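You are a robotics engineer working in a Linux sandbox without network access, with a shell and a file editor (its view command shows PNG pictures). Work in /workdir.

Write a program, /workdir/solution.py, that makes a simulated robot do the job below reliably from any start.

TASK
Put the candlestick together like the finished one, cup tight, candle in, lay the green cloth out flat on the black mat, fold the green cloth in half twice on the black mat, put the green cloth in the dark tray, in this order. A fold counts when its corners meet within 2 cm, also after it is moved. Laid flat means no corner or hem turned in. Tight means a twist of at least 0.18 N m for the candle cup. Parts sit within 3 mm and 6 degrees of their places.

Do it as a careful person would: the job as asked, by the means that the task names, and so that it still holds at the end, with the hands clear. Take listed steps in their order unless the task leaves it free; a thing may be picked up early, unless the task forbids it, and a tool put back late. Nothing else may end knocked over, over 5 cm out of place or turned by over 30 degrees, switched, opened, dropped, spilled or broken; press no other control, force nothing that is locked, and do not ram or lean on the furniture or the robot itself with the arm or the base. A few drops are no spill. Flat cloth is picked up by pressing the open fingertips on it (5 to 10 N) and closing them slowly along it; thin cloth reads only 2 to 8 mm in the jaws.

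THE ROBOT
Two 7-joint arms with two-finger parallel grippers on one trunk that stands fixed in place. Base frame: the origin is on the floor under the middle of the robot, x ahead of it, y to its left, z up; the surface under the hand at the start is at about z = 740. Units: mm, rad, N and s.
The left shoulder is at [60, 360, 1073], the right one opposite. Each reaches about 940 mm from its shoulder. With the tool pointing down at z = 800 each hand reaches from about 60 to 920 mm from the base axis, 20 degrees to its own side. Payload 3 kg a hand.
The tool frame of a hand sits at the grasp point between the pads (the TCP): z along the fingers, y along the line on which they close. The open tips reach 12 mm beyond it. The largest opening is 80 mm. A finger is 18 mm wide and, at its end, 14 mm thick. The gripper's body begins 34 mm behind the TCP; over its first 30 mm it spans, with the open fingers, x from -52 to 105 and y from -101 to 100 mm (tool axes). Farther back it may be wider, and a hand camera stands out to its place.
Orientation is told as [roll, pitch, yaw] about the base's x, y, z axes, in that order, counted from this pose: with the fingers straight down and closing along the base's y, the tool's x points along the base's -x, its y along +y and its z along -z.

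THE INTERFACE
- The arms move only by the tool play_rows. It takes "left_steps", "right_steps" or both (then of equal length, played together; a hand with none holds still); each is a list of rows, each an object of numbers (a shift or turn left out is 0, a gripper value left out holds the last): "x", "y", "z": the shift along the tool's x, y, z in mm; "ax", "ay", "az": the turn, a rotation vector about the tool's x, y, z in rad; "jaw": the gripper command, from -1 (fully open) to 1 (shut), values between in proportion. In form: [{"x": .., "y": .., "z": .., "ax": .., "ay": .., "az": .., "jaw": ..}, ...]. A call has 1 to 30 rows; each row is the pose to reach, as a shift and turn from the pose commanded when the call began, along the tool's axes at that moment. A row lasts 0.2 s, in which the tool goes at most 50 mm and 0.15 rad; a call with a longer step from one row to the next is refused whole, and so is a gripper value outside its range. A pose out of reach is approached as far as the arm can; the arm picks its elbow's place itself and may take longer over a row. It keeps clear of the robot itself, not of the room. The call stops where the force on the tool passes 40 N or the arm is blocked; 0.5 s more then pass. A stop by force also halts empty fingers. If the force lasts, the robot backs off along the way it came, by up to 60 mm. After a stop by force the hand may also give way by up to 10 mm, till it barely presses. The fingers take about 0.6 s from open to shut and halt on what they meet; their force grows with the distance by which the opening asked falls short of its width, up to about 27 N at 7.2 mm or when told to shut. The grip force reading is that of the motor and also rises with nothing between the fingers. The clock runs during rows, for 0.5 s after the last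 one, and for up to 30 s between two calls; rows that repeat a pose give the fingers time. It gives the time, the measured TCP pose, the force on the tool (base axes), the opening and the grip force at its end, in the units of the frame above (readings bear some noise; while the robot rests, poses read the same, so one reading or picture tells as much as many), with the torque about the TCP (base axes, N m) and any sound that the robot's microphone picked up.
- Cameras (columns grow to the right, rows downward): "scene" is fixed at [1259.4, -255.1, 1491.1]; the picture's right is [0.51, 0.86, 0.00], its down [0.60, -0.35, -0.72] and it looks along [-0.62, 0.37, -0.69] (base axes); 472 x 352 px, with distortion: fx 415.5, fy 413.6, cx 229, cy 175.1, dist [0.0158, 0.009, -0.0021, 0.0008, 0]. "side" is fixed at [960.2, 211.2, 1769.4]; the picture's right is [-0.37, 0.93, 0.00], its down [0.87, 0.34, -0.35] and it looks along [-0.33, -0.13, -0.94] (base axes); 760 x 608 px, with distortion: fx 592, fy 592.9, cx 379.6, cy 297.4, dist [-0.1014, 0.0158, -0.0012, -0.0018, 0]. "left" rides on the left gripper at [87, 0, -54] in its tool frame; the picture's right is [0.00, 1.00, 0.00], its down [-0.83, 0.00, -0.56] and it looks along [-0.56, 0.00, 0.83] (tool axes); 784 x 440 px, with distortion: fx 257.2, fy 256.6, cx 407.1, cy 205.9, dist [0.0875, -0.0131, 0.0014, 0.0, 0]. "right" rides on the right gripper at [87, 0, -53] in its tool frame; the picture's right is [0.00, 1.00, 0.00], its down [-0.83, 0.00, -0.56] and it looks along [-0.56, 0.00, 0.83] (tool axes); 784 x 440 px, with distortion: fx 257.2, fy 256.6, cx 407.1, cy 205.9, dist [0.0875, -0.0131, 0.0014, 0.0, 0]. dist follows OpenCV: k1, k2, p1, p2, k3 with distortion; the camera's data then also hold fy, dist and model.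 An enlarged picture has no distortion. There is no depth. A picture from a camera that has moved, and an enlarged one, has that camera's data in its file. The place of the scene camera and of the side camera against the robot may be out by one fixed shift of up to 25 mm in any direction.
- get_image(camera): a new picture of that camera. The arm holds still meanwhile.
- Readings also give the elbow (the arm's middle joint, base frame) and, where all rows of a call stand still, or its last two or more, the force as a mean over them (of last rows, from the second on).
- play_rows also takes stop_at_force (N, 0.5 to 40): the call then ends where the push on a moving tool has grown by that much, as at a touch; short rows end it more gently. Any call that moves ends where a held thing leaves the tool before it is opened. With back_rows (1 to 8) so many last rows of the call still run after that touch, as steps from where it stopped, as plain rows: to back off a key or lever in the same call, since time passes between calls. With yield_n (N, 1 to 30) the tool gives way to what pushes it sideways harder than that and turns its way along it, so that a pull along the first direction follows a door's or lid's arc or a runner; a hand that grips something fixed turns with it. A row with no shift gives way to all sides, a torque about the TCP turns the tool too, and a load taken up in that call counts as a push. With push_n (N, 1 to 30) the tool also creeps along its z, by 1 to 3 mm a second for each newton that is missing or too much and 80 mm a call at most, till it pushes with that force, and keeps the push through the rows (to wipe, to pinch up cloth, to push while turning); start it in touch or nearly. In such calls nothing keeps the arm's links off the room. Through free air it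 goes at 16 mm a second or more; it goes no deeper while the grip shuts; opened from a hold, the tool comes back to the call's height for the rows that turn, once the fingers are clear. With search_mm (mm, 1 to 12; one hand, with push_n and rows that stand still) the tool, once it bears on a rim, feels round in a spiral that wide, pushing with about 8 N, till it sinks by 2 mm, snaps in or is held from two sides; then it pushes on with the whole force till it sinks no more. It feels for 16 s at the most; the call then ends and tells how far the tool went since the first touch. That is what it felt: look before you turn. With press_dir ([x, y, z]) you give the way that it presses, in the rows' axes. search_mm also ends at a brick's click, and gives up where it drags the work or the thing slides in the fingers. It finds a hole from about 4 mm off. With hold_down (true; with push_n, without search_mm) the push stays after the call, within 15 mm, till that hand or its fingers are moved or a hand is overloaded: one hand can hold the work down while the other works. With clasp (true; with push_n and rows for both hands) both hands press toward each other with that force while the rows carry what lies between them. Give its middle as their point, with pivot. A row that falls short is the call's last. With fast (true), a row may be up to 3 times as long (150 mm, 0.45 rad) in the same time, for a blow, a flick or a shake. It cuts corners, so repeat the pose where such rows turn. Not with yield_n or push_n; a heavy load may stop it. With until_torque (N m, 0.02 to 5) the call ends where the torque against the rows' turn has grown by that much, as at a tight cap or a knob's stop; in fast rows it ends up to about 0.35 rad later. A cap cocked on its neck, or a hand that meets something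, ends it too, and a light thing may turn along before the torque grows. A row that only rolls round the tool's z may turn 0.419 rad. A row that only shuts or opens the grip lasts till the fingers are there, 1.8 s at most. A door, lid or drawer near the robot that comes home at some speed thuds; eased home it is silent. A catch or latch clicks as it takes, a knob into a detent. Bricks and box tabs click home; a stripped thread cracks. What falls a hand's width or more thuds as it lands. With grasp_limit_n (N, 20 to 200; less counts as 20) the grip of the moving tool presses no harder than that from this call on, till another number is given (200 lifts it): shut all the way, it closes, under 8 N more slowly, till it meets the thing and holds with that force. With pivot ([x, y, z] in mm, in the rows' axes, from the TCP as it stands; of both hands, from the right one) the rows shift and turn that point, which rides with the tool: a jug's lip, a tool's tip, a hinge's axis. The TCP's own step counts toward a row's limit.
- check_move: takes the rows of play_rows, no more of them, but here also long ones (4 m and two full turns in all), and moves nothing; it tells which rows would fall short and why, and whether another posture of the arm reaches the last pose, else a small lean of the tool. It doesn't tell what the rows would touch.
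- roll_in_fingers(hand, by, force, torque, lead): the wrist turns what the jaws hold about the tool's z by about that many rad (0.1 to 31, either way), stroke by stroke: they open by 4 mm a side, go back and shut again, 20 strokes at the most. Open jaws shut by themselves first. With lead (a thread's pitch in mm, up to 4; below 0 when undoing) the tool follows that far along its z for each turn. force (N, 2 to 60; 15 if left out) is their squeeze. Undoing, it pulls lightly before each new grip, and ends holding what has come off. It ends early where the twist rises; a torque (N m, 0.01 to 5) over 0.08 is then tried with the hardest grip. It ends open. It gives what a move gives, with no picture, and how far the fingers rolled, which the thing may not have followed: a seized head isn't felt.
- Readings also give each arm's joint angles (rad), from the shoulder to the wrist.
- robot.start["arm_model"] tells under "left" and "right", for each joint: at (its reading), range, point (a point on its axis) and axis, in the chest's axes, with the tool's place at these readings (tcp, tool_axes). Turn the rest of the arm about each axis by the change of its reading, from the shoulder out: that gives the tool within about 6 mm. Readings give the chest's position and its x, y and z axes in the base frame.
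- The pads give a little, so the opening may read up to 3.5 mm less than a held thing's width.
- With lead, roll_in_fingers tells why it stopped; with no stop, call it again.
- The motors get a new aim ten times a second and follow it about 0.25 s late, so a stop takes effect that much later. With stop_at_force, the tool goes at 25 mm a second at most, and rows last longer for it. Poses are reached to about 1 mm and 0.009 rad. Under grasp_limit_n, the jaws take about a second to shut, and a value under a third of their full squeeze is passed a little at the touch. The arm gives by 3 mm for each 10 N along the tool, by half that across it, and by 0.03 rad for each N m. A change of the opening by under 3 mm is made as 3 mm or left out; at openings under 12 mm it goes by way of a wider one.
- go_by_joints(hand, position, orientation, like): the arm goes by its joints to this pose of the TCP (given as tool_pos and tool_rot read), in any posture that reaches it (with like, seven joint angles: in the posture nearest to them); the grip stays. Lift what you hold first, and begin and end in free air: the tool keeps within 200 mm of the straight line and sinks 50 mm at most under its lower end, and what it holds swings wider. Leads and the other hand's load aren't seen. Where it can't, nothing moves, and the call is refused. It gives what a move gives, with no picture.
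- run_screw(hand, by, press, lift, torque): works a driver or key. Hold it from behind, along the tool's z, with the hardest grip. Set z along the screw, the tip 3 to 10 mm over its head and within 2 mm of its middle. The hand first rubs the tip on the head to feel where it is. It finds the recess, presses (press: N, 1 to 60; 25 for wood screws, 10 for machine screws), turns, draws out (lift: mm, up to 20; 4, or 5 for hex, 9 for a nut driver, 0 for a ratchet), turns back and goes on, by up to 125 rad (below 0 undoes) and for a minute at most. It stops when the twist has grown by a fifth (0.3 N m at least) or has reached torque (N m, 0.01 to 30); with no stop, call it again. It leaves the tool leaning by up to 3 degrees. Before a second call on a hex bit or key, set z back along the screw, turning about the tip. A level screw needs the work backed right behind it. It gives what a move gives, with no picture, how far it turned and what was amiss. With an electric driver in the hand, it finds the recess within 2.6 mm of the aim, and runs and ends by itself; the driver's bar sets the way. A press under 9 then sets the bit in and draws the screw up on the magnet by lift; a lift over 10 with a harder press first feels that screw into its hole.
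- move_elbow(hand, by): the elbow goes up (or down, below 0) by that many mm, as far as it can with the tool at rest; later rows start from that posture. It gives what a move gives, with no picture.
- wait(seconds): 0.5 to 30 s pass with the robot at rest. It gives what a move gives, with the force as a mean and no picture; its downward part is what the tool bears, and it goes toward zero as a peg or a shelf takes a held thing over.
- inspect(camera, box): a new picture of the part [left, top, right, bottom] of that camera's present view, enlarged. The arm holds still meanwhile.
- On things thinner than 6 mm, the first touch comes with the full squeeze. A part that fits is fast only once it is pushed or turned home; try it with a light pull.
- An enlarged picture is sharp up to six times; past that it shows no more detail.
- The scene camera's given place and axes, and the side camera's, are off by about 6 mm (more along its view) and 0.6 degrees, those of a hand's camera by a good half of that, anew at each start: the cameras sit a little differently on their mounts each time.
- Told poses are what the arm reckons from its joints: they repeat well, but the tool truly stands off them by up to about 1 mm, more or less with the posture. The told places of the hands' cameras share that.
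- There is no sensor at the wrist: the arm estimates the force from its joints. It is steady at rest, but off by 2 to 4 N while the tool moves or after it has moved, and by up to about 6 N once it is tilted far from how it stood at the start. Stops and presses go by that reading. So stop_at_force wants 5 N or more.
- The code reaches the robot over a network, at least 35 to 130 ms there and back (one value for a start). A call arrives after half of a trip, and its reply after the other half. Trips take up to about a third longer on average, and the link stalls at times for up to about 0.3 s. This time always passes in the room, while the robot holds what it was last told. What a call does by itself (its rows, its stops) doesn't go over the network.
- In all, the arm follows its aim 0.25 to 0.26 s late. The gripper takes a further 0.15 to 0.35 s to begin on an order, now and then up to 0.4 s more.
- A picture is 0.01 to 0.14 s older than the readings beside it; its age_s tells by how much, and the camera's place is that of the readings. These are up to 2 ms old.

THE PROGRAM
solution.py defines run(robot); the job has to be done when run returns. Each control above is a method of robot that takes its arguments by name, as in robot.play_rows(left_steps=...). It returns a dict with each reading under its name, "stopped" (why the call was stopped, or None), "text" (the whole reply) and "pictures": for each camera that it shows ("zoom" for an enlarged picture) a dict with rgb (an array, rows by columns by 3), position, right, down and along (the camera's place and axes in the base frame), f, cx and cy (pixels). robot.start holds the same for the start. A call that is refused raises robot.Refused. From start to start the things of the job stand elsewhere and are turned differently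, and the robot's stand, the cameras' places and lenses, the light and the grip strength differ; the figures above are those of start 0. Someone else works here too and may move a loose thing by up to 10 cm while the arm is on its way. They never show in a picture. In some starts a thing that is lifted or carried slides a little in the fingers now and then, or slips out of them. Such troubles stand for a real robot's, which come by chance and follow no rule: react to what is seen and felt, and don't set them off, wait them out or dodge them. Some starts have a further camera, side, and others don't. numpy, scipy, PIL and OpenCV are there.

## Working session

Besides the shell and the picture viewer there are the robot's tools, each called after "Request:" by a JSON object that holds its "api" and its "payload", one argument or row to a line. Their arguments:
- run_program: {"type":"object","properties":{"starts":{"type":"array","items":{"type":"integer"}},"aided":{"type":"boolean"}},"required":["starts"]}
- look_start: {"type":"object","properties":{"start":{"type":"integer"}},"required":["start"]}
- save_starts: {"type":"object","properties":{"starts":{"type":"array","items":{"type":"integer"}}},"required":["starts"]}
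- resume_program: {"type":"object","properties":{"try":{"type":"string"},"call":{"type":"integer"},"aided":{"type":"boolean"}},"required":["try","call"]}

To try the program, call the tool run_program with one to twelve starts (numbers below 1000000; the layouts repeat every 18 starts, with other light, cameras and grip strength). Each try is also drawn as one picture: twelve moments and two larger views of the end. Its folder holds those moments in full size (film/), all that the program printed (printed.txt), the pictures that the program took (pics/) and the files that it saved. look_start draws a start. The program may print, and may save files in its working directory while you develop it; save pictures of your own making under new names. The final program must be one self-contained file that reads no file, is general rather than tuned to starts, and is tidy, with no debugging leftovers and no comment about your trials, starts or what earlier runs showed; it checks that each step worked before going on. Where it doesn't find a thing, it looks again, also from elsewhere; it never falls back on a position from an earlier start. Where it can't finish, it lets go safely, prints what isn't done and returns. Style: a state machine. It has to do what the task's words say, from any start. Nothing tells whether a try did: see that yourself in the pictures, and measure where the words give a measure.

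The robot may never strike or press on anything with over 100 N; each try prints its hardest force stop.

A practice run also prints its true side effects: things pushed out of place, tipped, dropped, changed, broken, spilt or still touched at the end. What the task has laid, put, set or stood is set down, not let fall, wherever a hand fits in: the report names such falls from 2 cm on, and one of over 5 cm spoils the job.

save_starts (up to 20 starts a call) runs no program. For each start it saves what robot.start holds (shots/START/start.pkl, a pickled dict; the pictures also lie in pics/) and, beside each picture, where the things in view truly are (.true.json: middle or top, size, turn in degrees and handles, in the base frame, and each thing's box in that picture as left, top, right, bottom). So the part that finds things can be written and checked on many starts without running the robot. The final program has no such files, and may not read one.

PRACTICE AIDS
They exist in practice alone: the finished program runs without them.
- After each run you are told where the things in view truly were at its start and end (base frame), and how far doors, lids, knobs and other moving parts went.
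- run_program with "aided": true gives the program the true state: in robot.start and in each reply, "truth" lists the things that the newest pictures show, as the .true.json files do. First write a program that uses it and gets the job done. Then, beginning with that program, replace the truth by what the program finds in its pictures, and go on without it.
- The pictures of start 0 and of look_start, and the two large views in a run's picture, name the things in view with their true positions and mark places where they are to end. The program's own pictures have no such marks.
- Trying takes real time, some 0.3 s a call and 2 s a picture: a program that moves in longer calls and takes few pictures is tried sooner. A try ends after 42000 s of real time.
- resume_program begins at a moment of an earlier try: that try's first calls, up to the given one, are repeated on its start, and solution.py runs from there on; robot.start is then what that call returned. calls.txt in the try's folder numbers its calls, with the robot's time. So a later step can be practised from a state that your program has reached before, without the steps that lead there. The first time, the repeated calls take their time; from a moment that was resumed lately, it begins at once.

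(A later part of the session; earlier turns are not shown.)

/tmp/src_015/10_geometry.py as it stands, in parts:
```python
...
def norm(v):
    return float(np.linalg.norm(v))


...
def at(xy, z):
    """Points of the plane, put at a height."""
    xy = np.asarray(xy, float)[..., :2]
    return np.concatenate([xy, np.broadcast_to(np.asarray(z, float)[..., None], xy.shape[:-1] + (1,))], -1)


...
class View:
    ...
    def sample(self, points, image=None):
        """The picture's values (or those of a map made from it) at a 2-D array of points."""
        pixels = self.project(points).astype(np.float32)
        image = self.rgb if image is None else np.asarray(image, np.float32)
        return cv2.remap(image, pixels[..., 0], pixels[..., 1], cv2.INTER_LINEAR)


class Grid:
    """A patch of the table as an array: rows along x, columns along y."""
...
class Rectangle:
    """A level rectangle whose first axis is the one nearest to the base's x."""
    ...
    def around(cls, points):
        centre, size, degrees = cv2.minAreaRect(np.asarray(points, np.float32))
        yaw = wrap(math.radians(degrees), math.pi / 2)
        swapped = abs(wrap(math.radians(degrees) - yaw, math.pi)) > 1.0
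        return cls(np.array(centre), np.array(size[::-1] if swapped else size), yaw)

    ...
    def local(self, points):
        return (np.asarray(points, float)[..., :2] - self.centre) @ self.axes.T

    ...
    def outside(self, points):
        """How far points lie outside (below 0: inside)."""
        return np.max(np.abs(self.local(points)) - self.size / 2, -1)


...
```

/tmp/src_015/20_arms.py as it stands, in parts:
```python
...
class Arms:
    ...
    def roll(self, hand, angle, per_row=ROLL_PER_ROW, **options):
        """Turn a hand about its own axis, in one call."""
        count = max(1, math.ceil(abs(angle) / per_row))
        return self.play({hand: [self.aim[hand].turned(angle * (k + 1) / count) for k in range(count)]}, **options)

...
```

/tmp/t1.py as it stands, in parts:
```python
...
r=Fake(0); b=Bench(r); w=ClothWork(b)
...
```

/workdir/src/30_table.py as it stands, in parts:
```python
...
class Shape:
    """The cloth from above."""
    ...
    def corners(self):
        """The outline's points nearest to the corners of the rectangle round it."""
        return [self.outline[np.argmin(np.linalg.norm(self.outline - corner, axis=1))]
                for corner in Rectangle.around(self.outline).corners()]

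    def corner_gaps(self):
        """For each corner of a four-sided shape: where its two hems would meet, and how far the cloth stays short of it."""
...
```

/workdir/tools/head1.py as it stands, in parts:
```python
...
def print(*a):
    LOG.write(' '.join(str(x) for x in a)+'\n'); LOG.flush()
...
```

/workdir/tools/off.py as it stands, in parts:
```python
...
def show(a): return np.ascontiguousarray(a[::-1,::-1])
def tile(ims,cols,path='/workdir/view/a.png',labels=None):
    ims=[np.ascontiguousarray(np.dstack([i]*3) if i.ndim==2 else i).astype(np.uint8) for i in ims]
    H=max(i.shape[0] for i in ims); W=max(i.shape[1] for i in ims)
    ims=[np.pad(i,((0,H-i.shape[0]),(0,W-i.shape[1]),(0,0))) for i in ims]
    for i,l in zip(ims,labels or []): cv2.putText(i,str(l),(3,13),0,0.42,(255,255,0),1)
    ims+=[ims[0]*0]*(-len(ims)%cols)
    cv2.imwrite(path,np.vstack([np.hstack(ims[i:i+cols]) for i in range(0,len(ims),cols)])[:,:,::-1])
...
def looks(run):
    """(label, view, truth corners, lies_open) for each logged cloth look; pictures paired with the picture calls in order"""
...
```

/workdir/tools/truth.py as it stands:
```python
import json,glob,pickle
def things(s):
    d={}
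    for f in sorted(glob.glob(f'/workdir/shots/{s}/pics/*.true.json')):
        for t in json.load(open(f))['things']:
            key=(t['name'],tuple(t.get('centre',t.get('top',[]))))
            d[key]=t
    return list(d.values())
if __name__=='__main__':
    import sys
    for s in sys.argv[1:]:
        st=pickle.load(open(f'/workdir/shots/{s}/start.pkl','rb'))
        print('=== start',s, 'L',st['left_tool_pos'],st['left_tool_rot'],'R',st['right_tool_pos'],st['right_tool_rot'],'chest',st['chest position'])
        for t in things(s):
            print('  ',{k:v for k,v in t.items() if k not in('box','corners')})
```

View /workdir/view/a.png

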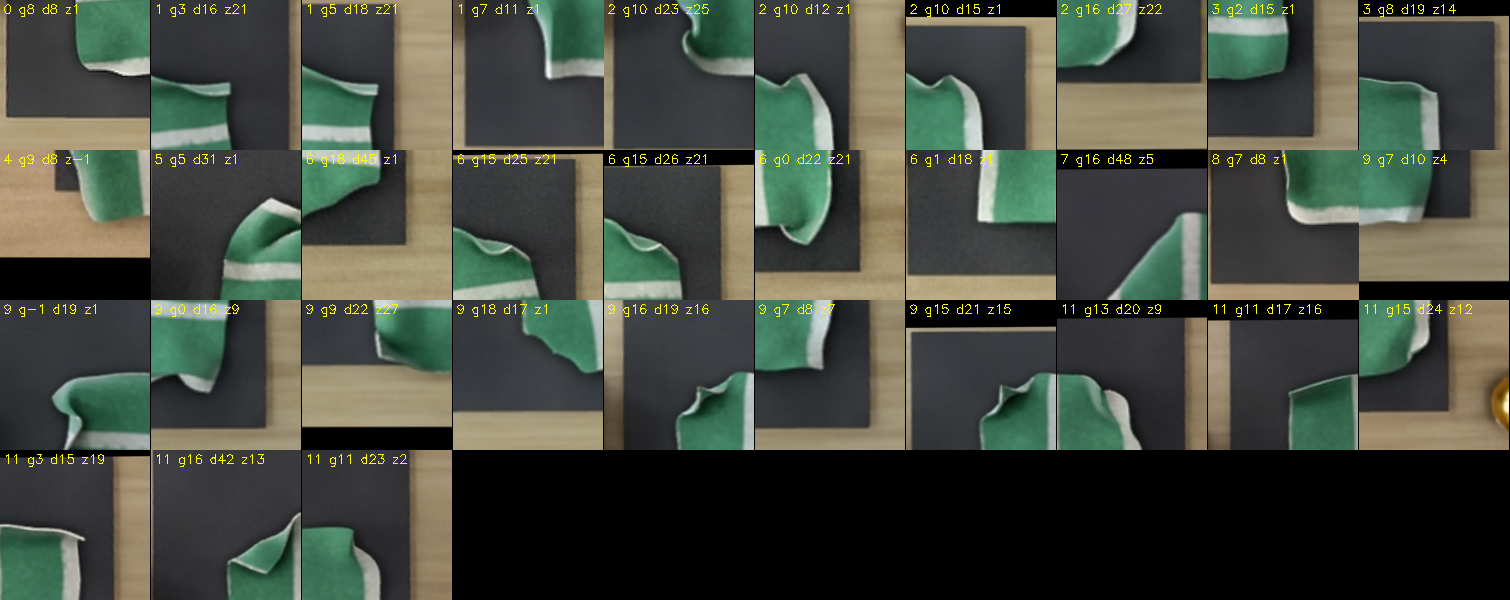

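```bash
cd /workdir; cat src/40_parts.py; for f in tools/fake.py tools/fake3.py tools/dry_stick.py; do echo "#### $f"; cat $f; done
```

```text
# ---------------------------------------------------------------------------------------------------------------
# Seeing the candlestick's parts
# ---------------------------------------------------------------------------------------------------------------

def ramp(values, low, high):
    return np.clip((values - low) / (high - low), 0.0, 1.0)


def brass(view):
    """From 0 to 1: yellower than the table, or a highlight."""
    green_share, blue_share, brightness = view.tint
    return np.maximum(ramp(blue_share, 0.86, 0.6), ramp(green_share, 1.04, 1.09) * ramp(brightness, 1.3, 1.55))


def wax(view):
    green_share, blue_share, _ = view.tint
    return ramp(green_share, 0.8, 0.45) * ramp(blue_share, 0.65, 0.82)


@functools.lru_cache(maxsize=40)
def blurred(colour, view, pixels):
    return cv2.GaussianBlur(colour(view), (0, 0), pixels)


@dataclass(frozen=True)
class Part:
    """A turned part."""
    name: str
    profile: tuple  # (height, radius) from the bottom up
    grip: float  # the TCP's height over the part's bottom
    width: float  # between the fingers
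    falls: tuple = ()  # the tilts at which it may come to rest after a fall
    waist: tuple = ()  # the grip and the width when it has fallen
    slack: float = 0.0  # set down so much short of a quarter turn, it still rocks upright
    colour: object = brass

    @property
    def height(self):
        return self.profile[-1][0]

    @property
    def radius(self):
        return max(radius for _, radius in self.profile)

    @property
    def reversible(self):
        return self.profile[0][1] == self.profile[-1][1]


ON_SIDE, UPSIDE_DOWN = math.pi / 2, math.pi
FOOT = Part("foot", ((0, 46), (5, 46), (12, 36), (24, 12), (28, 12)), 122.0, 6.0)
BALL = Part("ball", ((0, 9), (3, 13.5), (8, 17), (13, 18), (18, 17), (23, 13.5), (26, 9)), 17.0, 35.0,
            (ON_SIDE - 0.15,), (16.0, 35.0), 0.4)
STEM = Part("stem", ((0, 12), (4, 12), (8, 8), (42, 8), (46, 12), (50, 12)), 47.0, 23.5,
            (ON_SIDE,), (28.0, 16.0), 0.16)
COLLAR = Part("collar", ((0, 9), (3, 14.5), (13, 14.5), (16, 9)), 15.0, 28.5, (ON_SIDE,), (14.0, 28.5), 0.5)
PAN = Part("drip pan", ((0, 10.5), (5, 14), (10.5, 27), (17, 27)), 16.0, 52.5, (UPSIDE_DOWN,), (11.5, 52.5), 0.16)
CUP = Part("cup", ((0, 8), (3, 8), (11.5, 14), (29, 13.2), (36.3, 15.5)), 28.0, 29.0,
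           (ON_SIDE - 0.06, UPSIDE_DOWN), (23.0, 28.0), 0.22)
CANDLE = Part("candle", ((0, 10.5), (90, 10.5), (94, 5)), 80.0, 21.0, (ON_SIDE,), (68.0, 21.0), 0.04, wax)
PARTS = (FOOT, BALL, STEM, COLLAR, PAN, CUP, CANDLE)
ROD_RADIUS, ROD_TOP, WICK_TOP = 3.0, 141.0, 100.0


def rings(profile, count):
    circle = np.array([way(angle) for angle in np.linspace(0, 2 * math.pi, count, endpoint=False)])
    return np.array([at(radius * circle, float(height)) for height, radius in profile])


class Stance:
    """How a part rests: the spot under its middle, and its lean, a level vector toward which its bottom points."""

    def __init__(self, part, spot, lean=(0.0, 0.0)):
        self.part, self.spot, self.lean = part, np.array(spot, float), np.array(lean, float)
        self.place, self.tilt = self.spot[:2], norm(self.lean)
        self.turn = lean_turn(self.lean)
        shape = rings(part.profile, 24) @ self.turn.T
        self.base = self.spot - at(self.turn[:2, 2] * part.height / 2, shape[..., 2].min())
        self.points = self.base + shape

    def on_axis(self, height):
        return self.base + height * self.turn[:, 2]

    def swung(self, angle):
        return Stance(self.part, self.spot, self.tilt * way(angle_of(self.lean) + angle))


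def silhouette(view, stance):
    """Points on the outline of a part as a camera sees it, counted from its spot, and which way is out at each."""
    profile = stance.part.profile
    points = rings(profile, 72)
    outward = at(rings([(0, 1)], 72)[0], 0.0)
    closed_profile = np.array([(profile[0][0], 0.0), *profile, (profile[-1][0], 0.0)], float)
    rise, spread = np.diff(closed_profile, axis=0).T
    normals = rise[:, None, None] * outward - spread[:, None, None] * UP
    eye = (view.position - stance.base) @ stance.turn
    facing = (normals * (eye - points[[0, *range(len(points))]])).sum(-1)
    round_about = np.cross(UP, outward)
    marks = [(points[i, k], round_about[k], unit(normals[i, k]) + unit(normals[i + 1, k]))
             for i, k in zip(*np.nonzero(facing[:-1] * facing[1:] < 0))
             if k % max(1, round(25.0 / profile[i][1])) == 0]
    for i, k in zip(*np.nonzero((facing * np.roll(facing, -1, 1))[1:-1] < 0)):
        low, high = points[i, k], points[i + 1, k]
        marks += [(low + share * (high - low), high - low, normals[i + 1, k])
                  for share in np.arange(1.0, norm(high - low), 3.0) / norm(high - low)]
    edge, tangents, hints = map(np.array, zip(*marks))
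    out = np.cross(tangents, eye - edge)
    out *= (np.sign((out * hints).sum(1)) / np.linalg.norm(out, axis=1))[:, None]
    edge, out, points = stance.base + edge @ stance.turn.T, out @ stance.turn.T, stance.base + points @ stance.turn.T
    mask = np.zeros(view.rgb.shape[:2], np.uint8)
    for pair in zip(points, points[1:]):
        view.paint(mask, np.concatenate(pair))
    clear = max(1.0, 2.0 * norm(eye) / view.focal[0])
    outer = view.sample((edge + clear * out)[None], mask)[0] < 0.5
    return edge[outer] - stance.spot, out[outer]


def agreement(view, colour, outline, spots, blur):
    """For each of these spots: how well the picture's colour edges follow the outline, up to 1; None if unseen."""
    offsets, out = outline
    shown = view.sees(spots.mean(0) + offsets, 4)
    if shown.sum() < max(8, 0.5 * len(shown)):
        return None
    pixel = norm(view.position - spots[0]) / view.focal[0]
    gap = max(blur, 1.3 * pixel)
    smooth = blurred(colour, view, round(0.5 * gap / pixel, 1))
    points = spots[:, None] + offsets[shown]
    return (view.sample(points - gap * out[shown], smooth) - view.sample(points + gap * out[shown], smooth)).mean(1)


def locate(views, stance, reach):
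    """How well a part fits the pictures (up to 1) and where, looked for up to reach from where it is guessed."""
    lattice = at(np.array(list(itertools.product(range(-4, 5), repeat=2)), float), 0.0)
    outlines = [(view, silhouette(view, stance)) for view in views if view.sees(stance.spot + 5.0 * UP)]
    spot, step = stance.spot, reach / 4
    while step > 0.06:
        spots = spot + step * lattice
        scores = [agreement(view, stance.part.colour, outline, spots, max(step, 0.8)) for view, outline in outlines]
        scores = [score for score in scores if score is not None]
        if not scores:
            return 0.0, stance
        mean = np.mean(scores, 0)
        spot, step = spots[np.argmax(mean)], step / 3
    return float(mean.max()), Stance(stance.part, spot, stance.lean)


def best_fit(views, stances, reach):
    return max((locate(views, stance, reach) for stance in stances), key=lambda fitted: fitted[0])


def locate_lying(views, stance, reach):
    """Like locate, for a part on its side that may point any way."""
    step = min(0.35, 14.0 / stance.part.height)
    fit, stance = best_fit(views, [stance.swung(angle) for angle in np.arange(0.0, 2 * math.pi, step)], reach)
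    for step in (step / 3, step / 8):
        fit, stance = best_fit(views, [stance.swung(angle) for angle in (-step, 0.0, step, math.pi)], 2.0)
    return fit, stance


def locate_any_way_up(views, part, spot, reach):
    """Like locate, for a part that may have fallen over."""
    fits = [(locate if tilt in (0.0, UPSIDE_DOWN) else locate_lying)(views, Stance(part, spot, (tilt, 0.0)), reach)
            for tilt in (0.0, *part.falls)]
    return max(fits, key=lambda fitted: fitted[0])


def thickest(grid, mask, z):
    """The spots where a mask is thicker than round about, the thickest first."""
    depth = ndimage.gaussian_filter(ndimage.distance_transform_edt(mask), 1.0)
    peaks = (depth == ndimage.maximum_filter(depth, 11)) & (depth > 2.0)
    return list(at(grid.xy[peaks][np.argsort(-depth[peaks])], z))


def find_parts(views, parts, table_z):
    """The stances of these parts within the right hand's reach; those not seen are left out."""
    grid = Grid((500, -750), (1050, 450), 2.0)
    points = at(grid.xy, table_z + 9.0)
    shown = np.array([view.sees(points) for view in views])
    near = np.linalg.norm(grid.xy - SHOULDER["right"][:2], axis=-1) < 940.0
    found = {}
    for colour in (brass, wax):
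        wanted = [part for part in parts if part.colour is colour]
        votes = np.array([view.sample(points, closed(colour(view) > 0.6, 2)) for view in views]) * shown
        solid = ndimage.binary_fill_holes((votes.sum(0) > np.maximum(0.7 * shown.sum(0), 1.5)) & near)
        spots = thickest(grid, solid, table_z)[:14]
        fits = [[locate(views, Stance(part, spot), 6.0) for spot in spots] for part in wanted]
        scores = np.array([[fit for fit, _ in row] for row in fits], ndmin=2)
        found.update({wanted[i]: fits[i][k][1] for i, k in zip(*linear_sum_assignment(scores, maximize=True))
                      if scores[i, k] > 0.58})
        while missing := [part for part in wanted if part not in found]:
            for stance in found.values():
                solid &= KDTree(filled(stance.points.reshape(-1, 3), 3.0)[:, :2]).query(grid.xy, 1, 0, 2, 4.0)[0] > 4.0
            spots = [at(grid.xy[patch].mean(0), table_z) for patch in patches(opened(solid, 2))[:4]]
            spots += [spot for spot in thickest(grid, solid, table_z)[:3]
                      if all(norm(spot - other) > 6.0 for other in spots)]
            fit, stance = max((locate_any_way_up(views, part, spot, 6.0) for part in missing for spot in spots),
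                              key=lambda fitted: fitted[0], default=(0.0, None))
            if fit < 0.42:
                break
            found[stance.part] = stance
    return found
#### tools/fake.py
# a kinematic stand-in for the robot, to catch plain bugs offline
exec(open('/workdir/tools/off.py').read())
class Fake:
    class Refused(Exception): pass
    def __init__(s,k):
        s.start=dict(start(k)); s.r={a:b for a,b in s.start.items() if a!='pictures'}; s.n=0; s.t=0; s.pics=[]
        s.P={h:Pose(s.r[h+'_tool_pos'],0) for h in HANDS}; s.held=2.5
    def play_rows(s,**k):
        s.n+=1; s.r=dict(s.r,stopped=None,text='')
        for h in HANDS:
            rows=k.get(h+'_steps')
            if not rows: continue
            assert 1<=len(rows)<=30; P0=s.P[h]; prev=P0; pv=np.zeros(3)
            for r in rows:
                d=np.array([r[a] for a in 'xyz']); w=np.array([r[a] for a in('ax','ay','az')])
                P=Pose.from_axes(P0.place(d),P0.axes@Rotation.from_rotvec(w).as_matrix(),prev.yaw)
                ang=norm(Rotation.from_matrix(prev.axes.T@P.axes).as_rotvec()); step=norm(P.point-prev.point)
                assert step<=50 and ang<=(0.419 if step<1e-6 else 0.15),(step,ang)
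                if reach_left(h,P)<0 or not -0.25+YAW_RANGE[h][0]<P.yaw-heading(h,P.point)<YAW_RANGE[h][1]+0.25: print('   reach!',h,P.point,round(P.yaw,2),P.lean,round(reach_left(h,P)))
                prev=P
                if 'jaw' in r: s.r[h+'_width']=max(s.held,40*(1-r['jaw']))
            s.P[h]=P; s.r[h+'_tool_pos']=list(P.point); s.r[h+'_tool_rot']=list(Rotation.from_matrix(P.axes@FINGERS_DOWN).as_euler('xyz'))
            j=P.yaw-heading(h,P.point); s.r[h+'_joint angles']=[0]*6+[j if h=='left' else -j]
        s.t+=0.6+0.2*len(rows or k.get('left_steps')); return s.r
    def check_move(s,**k):
        assert all(len(v)<=30 for v in k.values()); return {'text':''}
    def wait(s,seconds): return s.r
    def feed(s,run): s.files=sorted(glob.glob(f'/workdir/runs/{run}/pics/*.png')); return s
    def _pic(s,name):
        fs=[f for f in s.files if f.endswith(name+'.png') and not os.path.basename(f).startswith('000')]
        f=fs[0]
        if len(fs)>1: s.files.remove(f)
        c=json.load(open(f.replace('.png','.json'))); c['rgb']=cv2.imread(f)[:,:,::-1]
        return dict(s.r,pictures={name:c},text='')
    def get_image(s,camera): return s._pic(camera)
    def inspect(s,camera,box): return s._pic('zoom')
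#### tools/fake3.py
# stand-in with parts that can lie any way up, and slips
exec(open('/workdir/tools/fake2.py').read())
class Fake3(Fake2):
    def __init__(s,k,move=None,drops=None,seed=0):
        super().__init__(k,move); s.R={p:np.eye(3) for p in PARTS}; s.drops=dict(drops or {}); s.rng=np.random.default_rng(seed)
    def pts(s,p,n=24): return s.at[p]+rings(p.profile,n)@s.R[p].T
    def on_stick(s,p): return p is not FOOT and norm(s.at[p][:2]-s.at[FOOT][:2])<4
    def settle(s,p,lean=None,shift=0):
        if lean is None:
            b=-s.R[p][:,2]
            if p.reversible and b[2]>0: b=-b
            t=math.acos(np.clip(-b[2],-1,1)); r=min((0.,*p.falls),key=lambda r:abs(r-t)-(0.4 if p is PAN and r==0 else 0)); lean=r*way(angle_of(b))
            if p is not PAN and abs(r-t)>0.2: print('   dropped askew',p.name,t)
        if s.on_stick(p): s.at[p][2]=s.support(p); s.R[p]=np.eye(3); return
        st=Stance(p,at(s.pts(p).mean((0,1))[:2]+shift,740.),lean); s.at[p]=st.base; s.R[p]=st.turn
    def play_rows(s,**k):
        rows=k.get('right_steps'); s.r=dict(s.r); stop=None
        if rows and 'left_steps' not in k:
            P0=s.P['right']; prev=P0
            for i,r in enumerate(rows):
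                P=Pose.from_axes(P0.place([r[a] for a in 'xyz']),P0.axes@Rotation.from_rotvec([r[a] for a in('ax','ay','az')]).as_matrix(),prev.yaw)
                if s.hold is CUP and 'push_n' in k: s.rolled+=prev.yaw-P.yaw
                prev=P; low=754-P.point[2] if P.point[1]>s.dy-90 and not P.lean.any() else 740-hand_points(P,s.r['right_width'])[:,2].min()
                if s.hold:
                    s.at[s.hold]=P.place(s.off); s.R[s.hold]=P.axes@s.rel; low=max(low,s.support(s.hold)-s.pts(s.hold)[...,2].min())
                    if s.hold in s.drops and P.point[2]>850:
                        s.settle(s.hold,s.drops.pop(s.hold)*way(s.rng.uniform(0,6.3)),s.rng.uniform(-12,12,2)); s.hold=None; stop='left the tool'; low=0; s.r['right_width']=0
                if low>0.01:
                    if 'stop_at_force' not in k and low>1: print('   RAM',low)
                    d=P0.axes.T@(UP*low); r=dict(r,**{a:r[a]+d[j] for j,a in enumerate('xyz')}); stop='force'
                    if s.hold: s.at[s.hold][2]+=low
                s.check(P)
                if stop: k['right_steps']=rows[:i]+[r]; break
            if 'jaw' in rows[-1]:
                w=40*(1-rows[-1]['jaw'])
                if w<1 and not s.hold:
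                    for p in PARTS:
                        prof=p.profile+(((28,3),(141,3)) if p is FOOT else ())
                        hs=np.arange(0,prof[-1][0]+.1,1.); L=(s.at[p]+rings(list(zip(hs,np.interp(hs,*zip(*prof)))),36).reshape(-1,3)@s.R[p].T-P.point)@P.axes
                        L=L[(np.abs(L[:,0])<9)&(L[:,2]<12)&(L[:,2]>-8)&(np.abs(L[:,1])<s.r['right_width']/2+1)]
                        if len(L)>5: s.hold=p; s.gripw=np.ptp(L[:,1]); s.off=P.axes.T@(s.at[p]-P.point); s.rel=P.axes.T@s.R[p]
                elif s.hold and w>s.gripw+3: s.settle(s.hold); s.hold=None
        s.held=s.gripw if s.hold and rows else 0
        r=Fake.play_rows(s,**k); r['stopped']=stop; r['right_torque']=[0,0,0.3*(s.rolled>25.6 and s.hold is CUP)]; r['right_ft_force']=[0,0,0]; return r
    def check(s,P):
        pts=np.r_[hand_points(P,s.r['right_width']),forearm_points('right',P)]
        s.worst['table']=min(s.worst.get('table',99),np.r_[hand_points(P,40,slice(2,None)),forearm_points('right',P)][:,2].min()-740)
        if s.hold: pts=np.r_[pts,s.pts(s.hold,12).reshape(-1,3)]
        for i,(x,y,z,c) in enumerate(s.boxes):
            lo,hi=np.array([x,y,z]).T; d=np.linalg.norm(np.maximum(np.maximum(lo-pts,pts-hi),0),axis=1).min(); s.worst['box%d'%i]=min(d,s.worst.get('box%d'%i,99))
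        for p,b in s.at.items():
            if p is s.hold or norm(s.pts(p).mean((0,1))[:2]-P.point[:2])<8+25*(s.R[p][2,2]<.9): continue
            L=(pts-b)@s.R[p]
            for R,H in ([(p.radius,p.height)] if p is not FOOT else [(46,8),(30,20),(3,141)]):
                d=np.hypot(np.maximum(np.linalg.norm(L[:,:2],axis=1)-R,0),np.maximum(np.maximum(L[:,2]-H,-L[:,2]),0)).min(); s.worst[p.name]=min(d,s.worst.get(p.name,99))
    def render(s,h,box=None):
        keep=s.at; s.at={}; c=super().render(h,box); s.at=keep; v=View(c,h); im=c['rgb']
        items=[(np.concatenate(q),(170,40,38) if p is CANDLE else (200,160,30)) for p in PARTS for R in [s.pts(p,40)] for q in zip(R,R[1:])]
        for pts,col in sorted(items,key=lambda i:-norm(i[0].mean(0)-v.position)):
            loc=(pts-v.position)@v.axes; px=loc[loc[:,2]>15]
            if len(px)>2: px=px[:,:2]/px[:,2:]*v.focal+v.middle; cv2.fillConvexPoly(im,cv2.convexHull(np.round(np.clip(px,-2e4,2e4)*16).astype(np.int32)),col,cv2.LINE_AA,4)
        return c
#### tools/dry_stick.py
exec(open('/workdir/tools/fake3.py').read())
for d in 'lib stick1'.split(): exec(open(f'/workdir/dev/{d}.py').read())
import time
L0=locate,locate_any_way_up
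for k in map(int,sys.argv[1:]):
    if os.path.exists('log.txt'): os.remove('log.txt')
    rng=np.random.default_rng(k); drops={} if k<18 else {p:rng.choice(p.falls) for p in rng.choice(np.array(PARTS[1:],object),2,replace=False)}
    print({p.name:round(t,1) for p,t in drops.items()},end=' ')
    locate,locate_any_way_up=L0; r=Fake3(k%18,drops=drops,seed=k); t=time.process_time()
    spy=Spy(r); b=Bench(spy); w=CandlestickWork(b); watch_stick(spy,w); begin(spy,b,w); ok=do(w,all_steps(w)); os.rename('log.txt',f'log{k}.txt')
    print(k,ok,'sim',round(r.t),'calls',r.n,'cpu',round(time.process_time()-t),'site',r.at[FOOT][:2],[round(b[2]-740) for b in r.at.values()],{a:round(b) for a,b in r.worst.items() if b<12},flush=True)
```

```bash
cd /workdir; cat > /tmp/gaps2.py <<'E'
exec(open('/workdir/tools/off.py').read())
np.set_printoptions(precision=0)
ims=[];labs=[]
for k in range(12):
    for lab,v,c,lo in looks(f'016_start{k}'):
        if lo<0.90: continue
        s=Shape(v,746.,c[:,:2].mean(0)); r=Rectangle.around(s.outline); g=s.corner_gaps()
        P=np.array([p for p,_ in g]); sides=np.linalg.norm(P-np.roll(P,-1,0),axis=1); diag=np.linalg.norm(P-np.roll(P,2,0),axis=1)[:2]
        tr=np.linalg.norm(c-np.roll(c,-1,0),axis=1); td=np.linalg.norm(c-np.roll(c,2,0),axis=1)[:2]
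        loc=r.local(s.outline); dent=(-r.outside(s.outline))[np.min([np.linalg.norm(s.outline-p,axis=1) for p in r.corners()],0)>30].max()
        print(len(ims),k,lab[:4],lo,round(s.area/292**2,3),'gap',np.array([x for _,x in g]),'sides',sides,diag,'dent',round(dent),'| true',np.sort(tr),np.sort(td))
        gr=Grid(s.centre-175,s.centre+175,2.1); ims.append(show(v.sample(at(gr.xy,746.)))); labs.append(f'{len(ims)-1} {lo} {tr.min():.0f}')
tile(ims[:54],9,labels=labs)
E
timeout 400 python /tmp/gaps2.py
```

```text
0 0 towa 0.98 1.0 gap [-4.  3.  0. -1.] sides [277. 294. 287. 292.] [399. 414.] dent 12 | true [268. 290. 292. 293.] [394. 415.]
1 0 towa 0.95 0.973 gap [ 0. -5. -1.  8.] sides [274. 291. 291. 289.] [409. 400.] dent 13 | true [276. 280. 287. 287.] [395. 403.]
2 1 away 0.99 1.023 gap [-2.  3.  2.  4.] sides [284. 293. 293. 300.] [414. 414.] dent 13 | true [269. 287. 292. 296.] [397. 412.]
3 1 towa 0.97 1.007 gap [-1.  5.  1.  7.] sides [284. 297. 294. 286.] [413. 409.] dent 16 | true [265. 277. 290. 294.] [384. 411.]
4 1 away 0.96 1.033 gap [ 2. -4.  5.  4.] sides [285. 298. 296. 300.] [418. 416.] dent 8 | true [285. 290. 293. 295.] [410. 412.]
5 1 setb 0.97 0.999 gap [ 4. -2.  4.  2.] sides [279. 297. 291. 292.] [408. 411.] dent 8 | true [281. 288. 290. 292.] [404. 410.]
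6 2 away 0.99 1.017 gap [ 1. -1.  3.  3.] sides [293. 293. 294. 298.] [416. 417.] dent 7 | true [284. 290. 290. 292.] [404. 413.]
7 2 towa 0.97 1.002 gap [-1. -1.  2. 10.] sides [290. 298. 291. 287.] [410. 414.] dent 12 | true [271. 274. 286. 295.] [388. 406.]
8 2 away 0.98 1.005 gap [ 3. 10.  5.  3.] sides [293. 292. 289. 294.] [418. 407.] dent 11 | true [272. 288. 292. 293.] [398. 412.]
9 2 towa 0.96 0.996 gap [ 4. 10.  5. -1.] sides [292. 293. 276. 291.] [416. 399.] dent 16 | true [265. 274. 288. 291.] [378. 411.]
10 2 away 0.95 0.98 gap [16. -1. -6.  1.] sides [293. 284. 268. 292.] [390. 414.] dent 18 | true [262. 270. 279. 283.] [359. 412.]
11 3 towa 0.97 0.995 gap [2. 5. 6. 2.] sides [279. 298. 284. 294.] [403. 414.] dent 8 | true [262. 281. 286. 290.] [380. 411.]
12 3 towa 0.96 0.999 gap [ 2.  8.  2. -2.] sides [294. 296. 271. 294.] [417. 399.] dent 18 | true [257. 273. 287. 292.] [374. 410.]
13 4 towa 0.97 0.987 gap [ 2.  4.  2. -4.] sides [274. 292. 289. 291.] [402. 409.] dent 10 | true [265. 285. 289. 292.] [390. 410.]
14 4 away 0.95 0.966 gap [1. 4. 1. 9.] sides [288. 282. 297. 291.] [410. 408.] dent 16 | true [280. 284. 286. 293.] [398. 410.]
15 4 towa 0.94 0.974 gap [4. 1. 3. 3.] sides [290. 291. 296. 278.] [415. 401.] dent 19 | true [268. 279. 291. 293.] [387. 412.]
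16 4 away 0.98 0.998 gap [ 1. -0.  3.  2.] sides [288. 291. 288. 294.] [406. 415.] dent 6 | true [280. 289. 291. 296.] [402. 415.]
17 5 towa 0.94 0.971 gap [-1.  2.  5. -5.] sides [277. 286. 251. 294.] [384. 401.] dent 22 | true [259. 266. 272. 291.] [365. 403.]
18 5 away 0.97 1.011 gap [ 0. -1. -2.  3.] sides [283. 294. 284. 295.] [411. 406.] dent 8 | true [279. 279. 283. 289.] [389. 409.]
19 5 towa 0.97 0.995 gap [-3. -2.  2.  2.] sides [280. 293. 291. 291.] [409. 407.] dent 9 | true [283. 290. 292. 293.] [410. 410.]
20 5 towa 0.98 1.006 gap [ 0. -3. -0.  5.] sides [290. 284. 294. 295.] [417. 405.] dent 12 | true [286. 289. 290. 292.] [404. 415.]
21 6 towa 0.99 1.012 gap [18.  2.  1.  3.] sides [292. 296. 292. 295.] [414. 418.] dent 14 | true [260. 270. 291. 296.] [371. 417.]
22 6 away 0.99 1.017 gap [-0. 15. -4. -0.] sides [290. 290. 290. 296.] [415. 410.] dent 14 | true [273. 274. 289. 297.] [385. 416.]
23 6 towa 0.97 1.008 gap [ 2. 15. -2.  0.] sides [286. 292. 287. 295.] [412. 408.] dent 14 | true [269. 276. 286. 287.] [380. 410.]
24 6 away 0.99 1.018 gap [ 5. -0.  2.  1.] sides [293. 293. 286. 298.] [412. 415.] dent 7 | true [284. 287. 292. 293.] [405. 412.]
25 6 towa 0.95 0.993 gap [ 0. -1.  3.  1.] sides [283. 295. 281. 294.] [402. 413.] dent 10 | true [260. 275. 286. 294.] [390. 398.]
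26 7 towa 0.97 1.008 gap [ 4.  2. 16.  2.] sides [290. 279. 292. 295.] [399. 419.] dent 27 | true [246. 255. 278. 294.] [347. 406.]
27 8 away 0.98 1.008 gap [-0. -1.  3. -1.] sides [292. 292. 289. 293.] [413. 411.] dent 8 | true [290. 291. 293. 294.] [412. 414.]
28 8 towa 0.98 1.004 gap [-3. -2.  2.  7.] sides [287. 296. 293. 289.] [407. 416.] dent 13 | true [281. 287. 290. 295.] [407. 409.]
29 9 away 0.97 1.004 gap [ 7.  1. -1.  1.] sides [290. 277. 290. 296.] [399. 416.] dent 18 | true [277. 288. 288. 288.] [391. 416.]
30 9 towa 0.97 0.995 gap [ 0.  1.  2. -3.] sides [278. 288. 279. 292.] [394. 410.] dent 12 | true [278. 278. 288. 295.] [390. 414.]
31 9 away 0.98 1.021 gap [-1.  3.  1.  9.] sides [284. 298. 293. 294.] [418. 409.] dent 11 | true [268. 281. 282. 285.] [381. 408.]
32 9 towa 0.96 0.985 gap [-1. -2.  4. 18.] sides [291. 293. 283. 279.] [408. 403.] dent 22 | true [268. 270. 289. 289.] [382. 406.]
33 9 away 0.99 1.018 gap [ 4. -3. 16.  2.] sides [290. 291. 294. 296.] [412. 416.] dent 9 | true [275. 278. 290. 290.] [391. 410.]
34 9 towa 0.98 1.016 gap [ 7. -2. 15.  1.] sides [293. 296. 294. 289.] [416. 413.] dent 7 | true [277. 280. 280. 287.] [389. 406.]
35 10 away 0.99 1.021 gap [ 1.  0.  4. -0.] sides [297. 288. 294. 298.] [417. 416.] dent 11 | true [287. 294. 295. 296.] [412. 416.]
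36 10 towa 0.98 1.014 gap [-0. -0.  3.  3.] sides [294. 295. 297. 287.] [419. 411.] dent 17 | true [283. 292. 293. 295.] [406. 417.]
37 10 towa 0.97 0.999 gap [-1. -2.  1.  3.] sides [295. 285. 292. 291.] [411. 411.] dent 7 | true [287. 287. 287. 292.] [407. 409.]
38 10 towa 0.96 0.992 gap [-5.  5.  2. -0.] sides [273. 293. 289. 294.] [403. 409.] dent 9 | true [265. 279. 287. 289.] [389. 403.]
39 10 away 0.98 1.005 gap [ 3. -0.  5.  1.] sides [281. 290. 289. 297.] [415. 402.] dent 12 | true [267. 285. 287. 291.] [394. 405.]
40 11 towa 0.97 0.999 gap [ 4. -0.  3.  0.] sides [287. 294. 289. 289.] [405. 414.] dent 7 | true [283. 287. 292. 293.] [400. 417.]
41 11 towa 0.96 0.983 gap [-4. 13. 11. -4.] sides [276. 293. 275. 294.] [411. 393.] dent 16 | true [253. 255. 269. 288.] [366. 387.]
42 11 away 0.96 1.0 gap [15.  3. 16.  5.] sides [289. 289. 291. 295.] [411. 413.] dent 16 | true [255. 260. 263. 276.] [345. 399.]
43 11 away 0.99 1.019 gap [ 0. 11.  5.  3.] sides [292. 296. 293. 296.] [418. 414.] dent 6 | true [272. 283. 284. 294.] [390. 410.]
```

View /workdir/view/a.png

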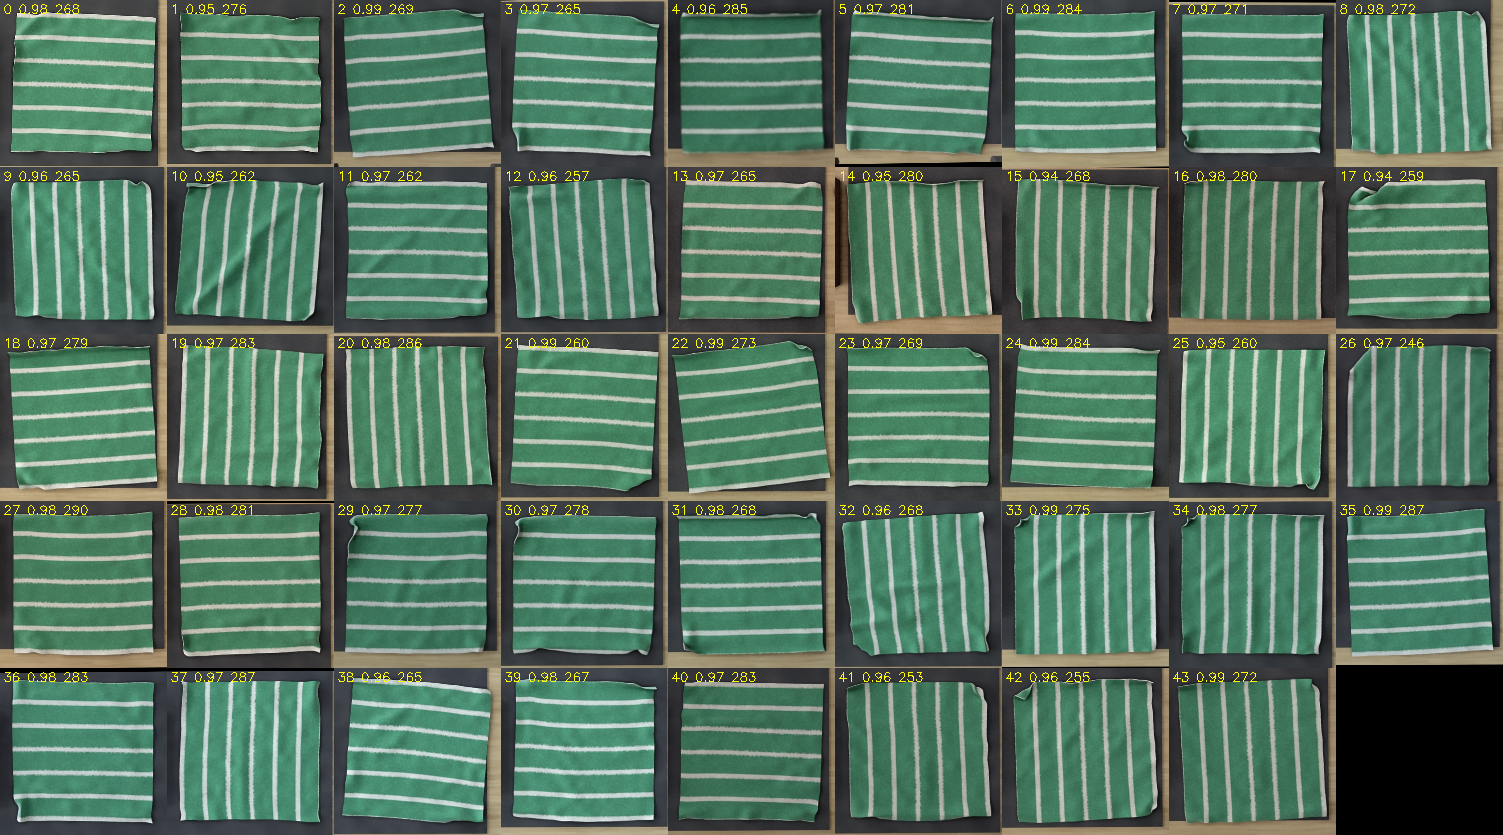

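```bash
cd /workdir; python tools/seq.py 016 | grep -v "^      V" | cut -c1-190
```

```text
0 :20 trai:34 away:67 towa:98 | agai:35 away:50 away:43 trai:26 away:43 trai:33 away:63 towa:95 | agai:30
      F1 [ 5. -2.  1.] [ 5. -1. -4.] 5#150.8 302.6 -0.0 0.974 top 756.0
      fold_s D161 x[ 46 -52 -70 76] y[-90 10 23 58] z[2 4 1 1] 6#170.7 261.2 0.5 0.688 top 778.0
      F1 [  8. -14.   7.] [ -7. -22.   0.] 15#150.3 311.6 -0.04 0.941 top 756.0
      fold_s D165 x[-23 75 -8 -44] y[ -5 -78 65 19] z[28 1 1 10] 16#141.3 253.8 0.39 0.736 top 786.0
1 :20 trai:29 away:47 away:80 away:99 towa:97 away:96 !close setb:97 | !close setb:41 !close setb:42 !close setb:42 !close setb:43 !close setb:43 !close setb:43 !close setb:42 !close setb:42
      F1 [ 32. -25.   6.] [-74. -11.   0.] 9#174.4 285.4 0.17 0.723 top 773.0
2 :20 trai:34 towa:72 away:99 towa:97 | agai:26 away:41 away:45 trai:32 away:80 away:98 towa:96 away:95 | agai:37
      F1 [  5.  -1. -13.] [ 11. -16.  20.] 6#151.7 300.5 -0.0 0.977 top 768.0
      fold_s D58 x[-13 -9 -4 25] y[-10 -13 -7 31] z[17 1 1 3] 7#157.5 156.1 -0.02 0.949 top 764.0
      F1 [-11. -36. -19.] [-22. -14.  -7.] 16#159.6 312.2 -0.01 0.911 top 766.0
      fold_s D225 x[-99 30 25 44] y[-106 -16  82  41] z[ 6 1 1 24] 17#292.7 164.8 0.53 0.679 top 772.0
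3 :20 trai:37 towa:33 !were setb:31 trai:29 away:40 away:63 towa:97 | agai:35 trai:37 away:42 away:48 away:74 towa:96
      F1 [27. -9.  2.] [  1. -12.  -2.] 9#159.4 312.4 0.18 0.909 top 757.0
      fold_s D200 x[-56 46 40 -29] y[-102  70  60 -28] z[ 5 1 5 -1] 10#243.1 195.8 -0.02 0.65 top 772.0
4 :20 trai:31 away:87 towa:97 | agai:36 away:72 away:95 towa:94 away:98 | agai:29 away:58 away:39 trai:35
      F1 [17. -3.  7.] [  7. -10.  -8.] 5#150.  305.8 0.13 0.96 top 762.0
      fold_s D169 x[ 59 -45 -68 55] y[-96  8 16 72] z[7 2 1 1] 6#192.3 234.6 -0.15 0.686 top 777.0
      F1 [  5. -14.   0.] [-17.  -9.  -6.] 12#151.1 307.1 -0.18 0.952 top 759.0
      fold_s D176 x[ 64 40 -50 -55] y[-100  74  14  10] z[1 1 6 1] 13#163.  246.4 -0.03 0.641 top 782.0
5 :20 trai:35 away:74 towa:94 away:97 | !of setb:27 trai:27 trai:35 away:57 towa:97 | agai:35 away:68 towa:98 |
      F1 [ 0. -1.  5.] [  5. -16.  23.] 6#152.7 300.  -0.0 0.972 top 766.0
      fold_s D36 x[-17  1  3 12] y[ 2 -12 -12 22] z[5 5 2 1] 7#154.3 166.1 0.07 0.928 top 770.0
      stow D32 x[-13  3  6  5] y[ 9 -10 -16 16] z[13 10 6 6] 8#162. 160. 0.0 0.903 top 774.0
      F1 [ 5. -4. -4.] [ 5. -5.  0.] 14#152.6 301.5 0.01 0.964 top 755.0
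      fold_s D183 x[-66 -50 76 39] y[ 23  7 -92 62] z[ 5 13 4 1] 15#185.7 236.7 -0.1 0.701 top 775.0
      F1 [-4. -6.  5.] [-3. -7.  0.] 19#153.2 303.2 -0.01 0.96 top 758.0
      fold_s D39 x[ -5 -15  0 19] y[ -8 -12 16  5] z[ 1 10 5 3] 20#170.7 154.7 0.11 0.894 top 769.0
6 :20 trai:34 away:50 towa:99 away:99 towa:97 away:99 | agai:35 away:55 away:50 trai:37 away:48 away:86 towa:95 |
      F1 [  2. -11.  -8.] [ 2. -4. -1.] 8#149.7 305.  -0.01 0.965 top 756.0
      fold_s D153 x[ 51 -51 -60 59] y[-91 15 15 62] z[ 1 11 2 1] 9#185.1 241.3 -0.07 0.687 top 778.0
      F1 [ -1. -15. -21.] [ 4. -3.  1.] 17#152. 302. 0.0 0.979 top 764.0
      fold_s D46 x[ 17 14 -17 -14] y[21 -3 -9 -8] z[13 23 7 1] 18#166.3 171.8 -0.09 0.856 top 770.0
7 :20 trai:33 away:49 trai:38 away:42 away:51 trai:33 away:66 away:82 towa:97 | agai:28 trai:37 towa:55 away:53
      F1 [ 5. -7. -1.] [ 28. -40.  11.] 11#152. 303. 0.0 0.976 top 761.0
      fold_s D124 x[ 16 18 -74 42] y[ 48 42 -34 -56] z[ 1  3 -25  3] 12#237.7 142.6 0.14 0.718 top 775.0
8 :20 trai:37 towa:71 away:98 towa:98 | trai:24 trai:22 trai:31 away:36 away:62 away:52 !close setb:51 away:77
      F1 [  2.  -4. -11.] [ 1. -6.  2.] 6#151.5 302.1 0.01 0.981 top 756.0
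      fold_s D27 x[-10  4  2  5] y[11 -8 -7 4] z[17 4 2 1] 7#162.6 160.7 -0.11 0.917 top 765.0
      stow D36 x[-12  7  2  2] y[ 21 -7 -10 -4] z[22 13 11 8] 8#162.5 162.7 0.09 0.894 top 769.0
9 :20 trai:31 away:55 away:75 trai:32 away:97 towa:97 away:98 | agai:23 trai:33 away:54 away:32 towa:96 away:99 towa:98
      F1 [-2. -1. 15.] [ 17. -15.  29.] 9#150.9 302.7 0.0 0.977 top 772.0
      fold_s D109 x[ -5  8 -31 28] y[ 54  6 -8 -50] z[ 1 4 21 3] 10#133.2 202.7 0.22 0.768 top 790.0
10 :20 trai:34 towa:72 away:99 towa:98 | agai:30 away:73 towa:97 | agai:29 trai:33 away:55 away:60 towa:96 away:98 |
      F1 [-4. -3.  6.] [ -7. -11.   1.] 6#151.9 305.  0.01 0.971 top 756.0
      fold_s D84 x[-43  6 28 10] y[ 26 -18 -19 11] z[7 1 1 1] 7#190.7 179.5 -0.17 0.786 top 774.0
      F1 [ 3. -2. -6.] [ 1. -5. 14.] 11#153. 300. 0.0 0.972 top 760.0
      fold_s D103 x[-25 -22 27 19] y[-12  1 57 -46] z[ 3 15 5 1] 12#188. 194. 0.0 0.714 top 786.0
      F1 [19. -1. 16.] [ -2. -10.  -1.] 19#151.7 309.1 0.12 0.958 top 759.0
      fold_s D61 x[-16 -12 22  6] y[ 17  4 -25  3] z[23 1 1 8] 20#167.1 182.6 0.22 0.832 top 765.0
11 :20 trai:36 away:49 away:86 towa:97 | agai:31 away:28 trai:26 trai:30 away:55 towa:96 away:96 away:99 | agai:29
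      F1 [  4. -10.  -1.] [ 8. -6. -1.] 6#151.5 303.3 0.01 0.954 top 755.0
      fold_s D102 x[-14 12 20 -18] y[-15 15 47 -48] z[4 1 8 1] 7#191.  179.2 0.22 0.797 top 776.0
      F1 [-12. -12.  -9.] [-18.  -3.  -3.] 16#152.5 305.  -0.11 0.956 top 757.0
      fold_s D88 x[-34 -6  9 32] y[ 30 36 -37 -28] z[2 9 6 8] 17#159.8 208.5 -0.06 0.78 top 784.0
```

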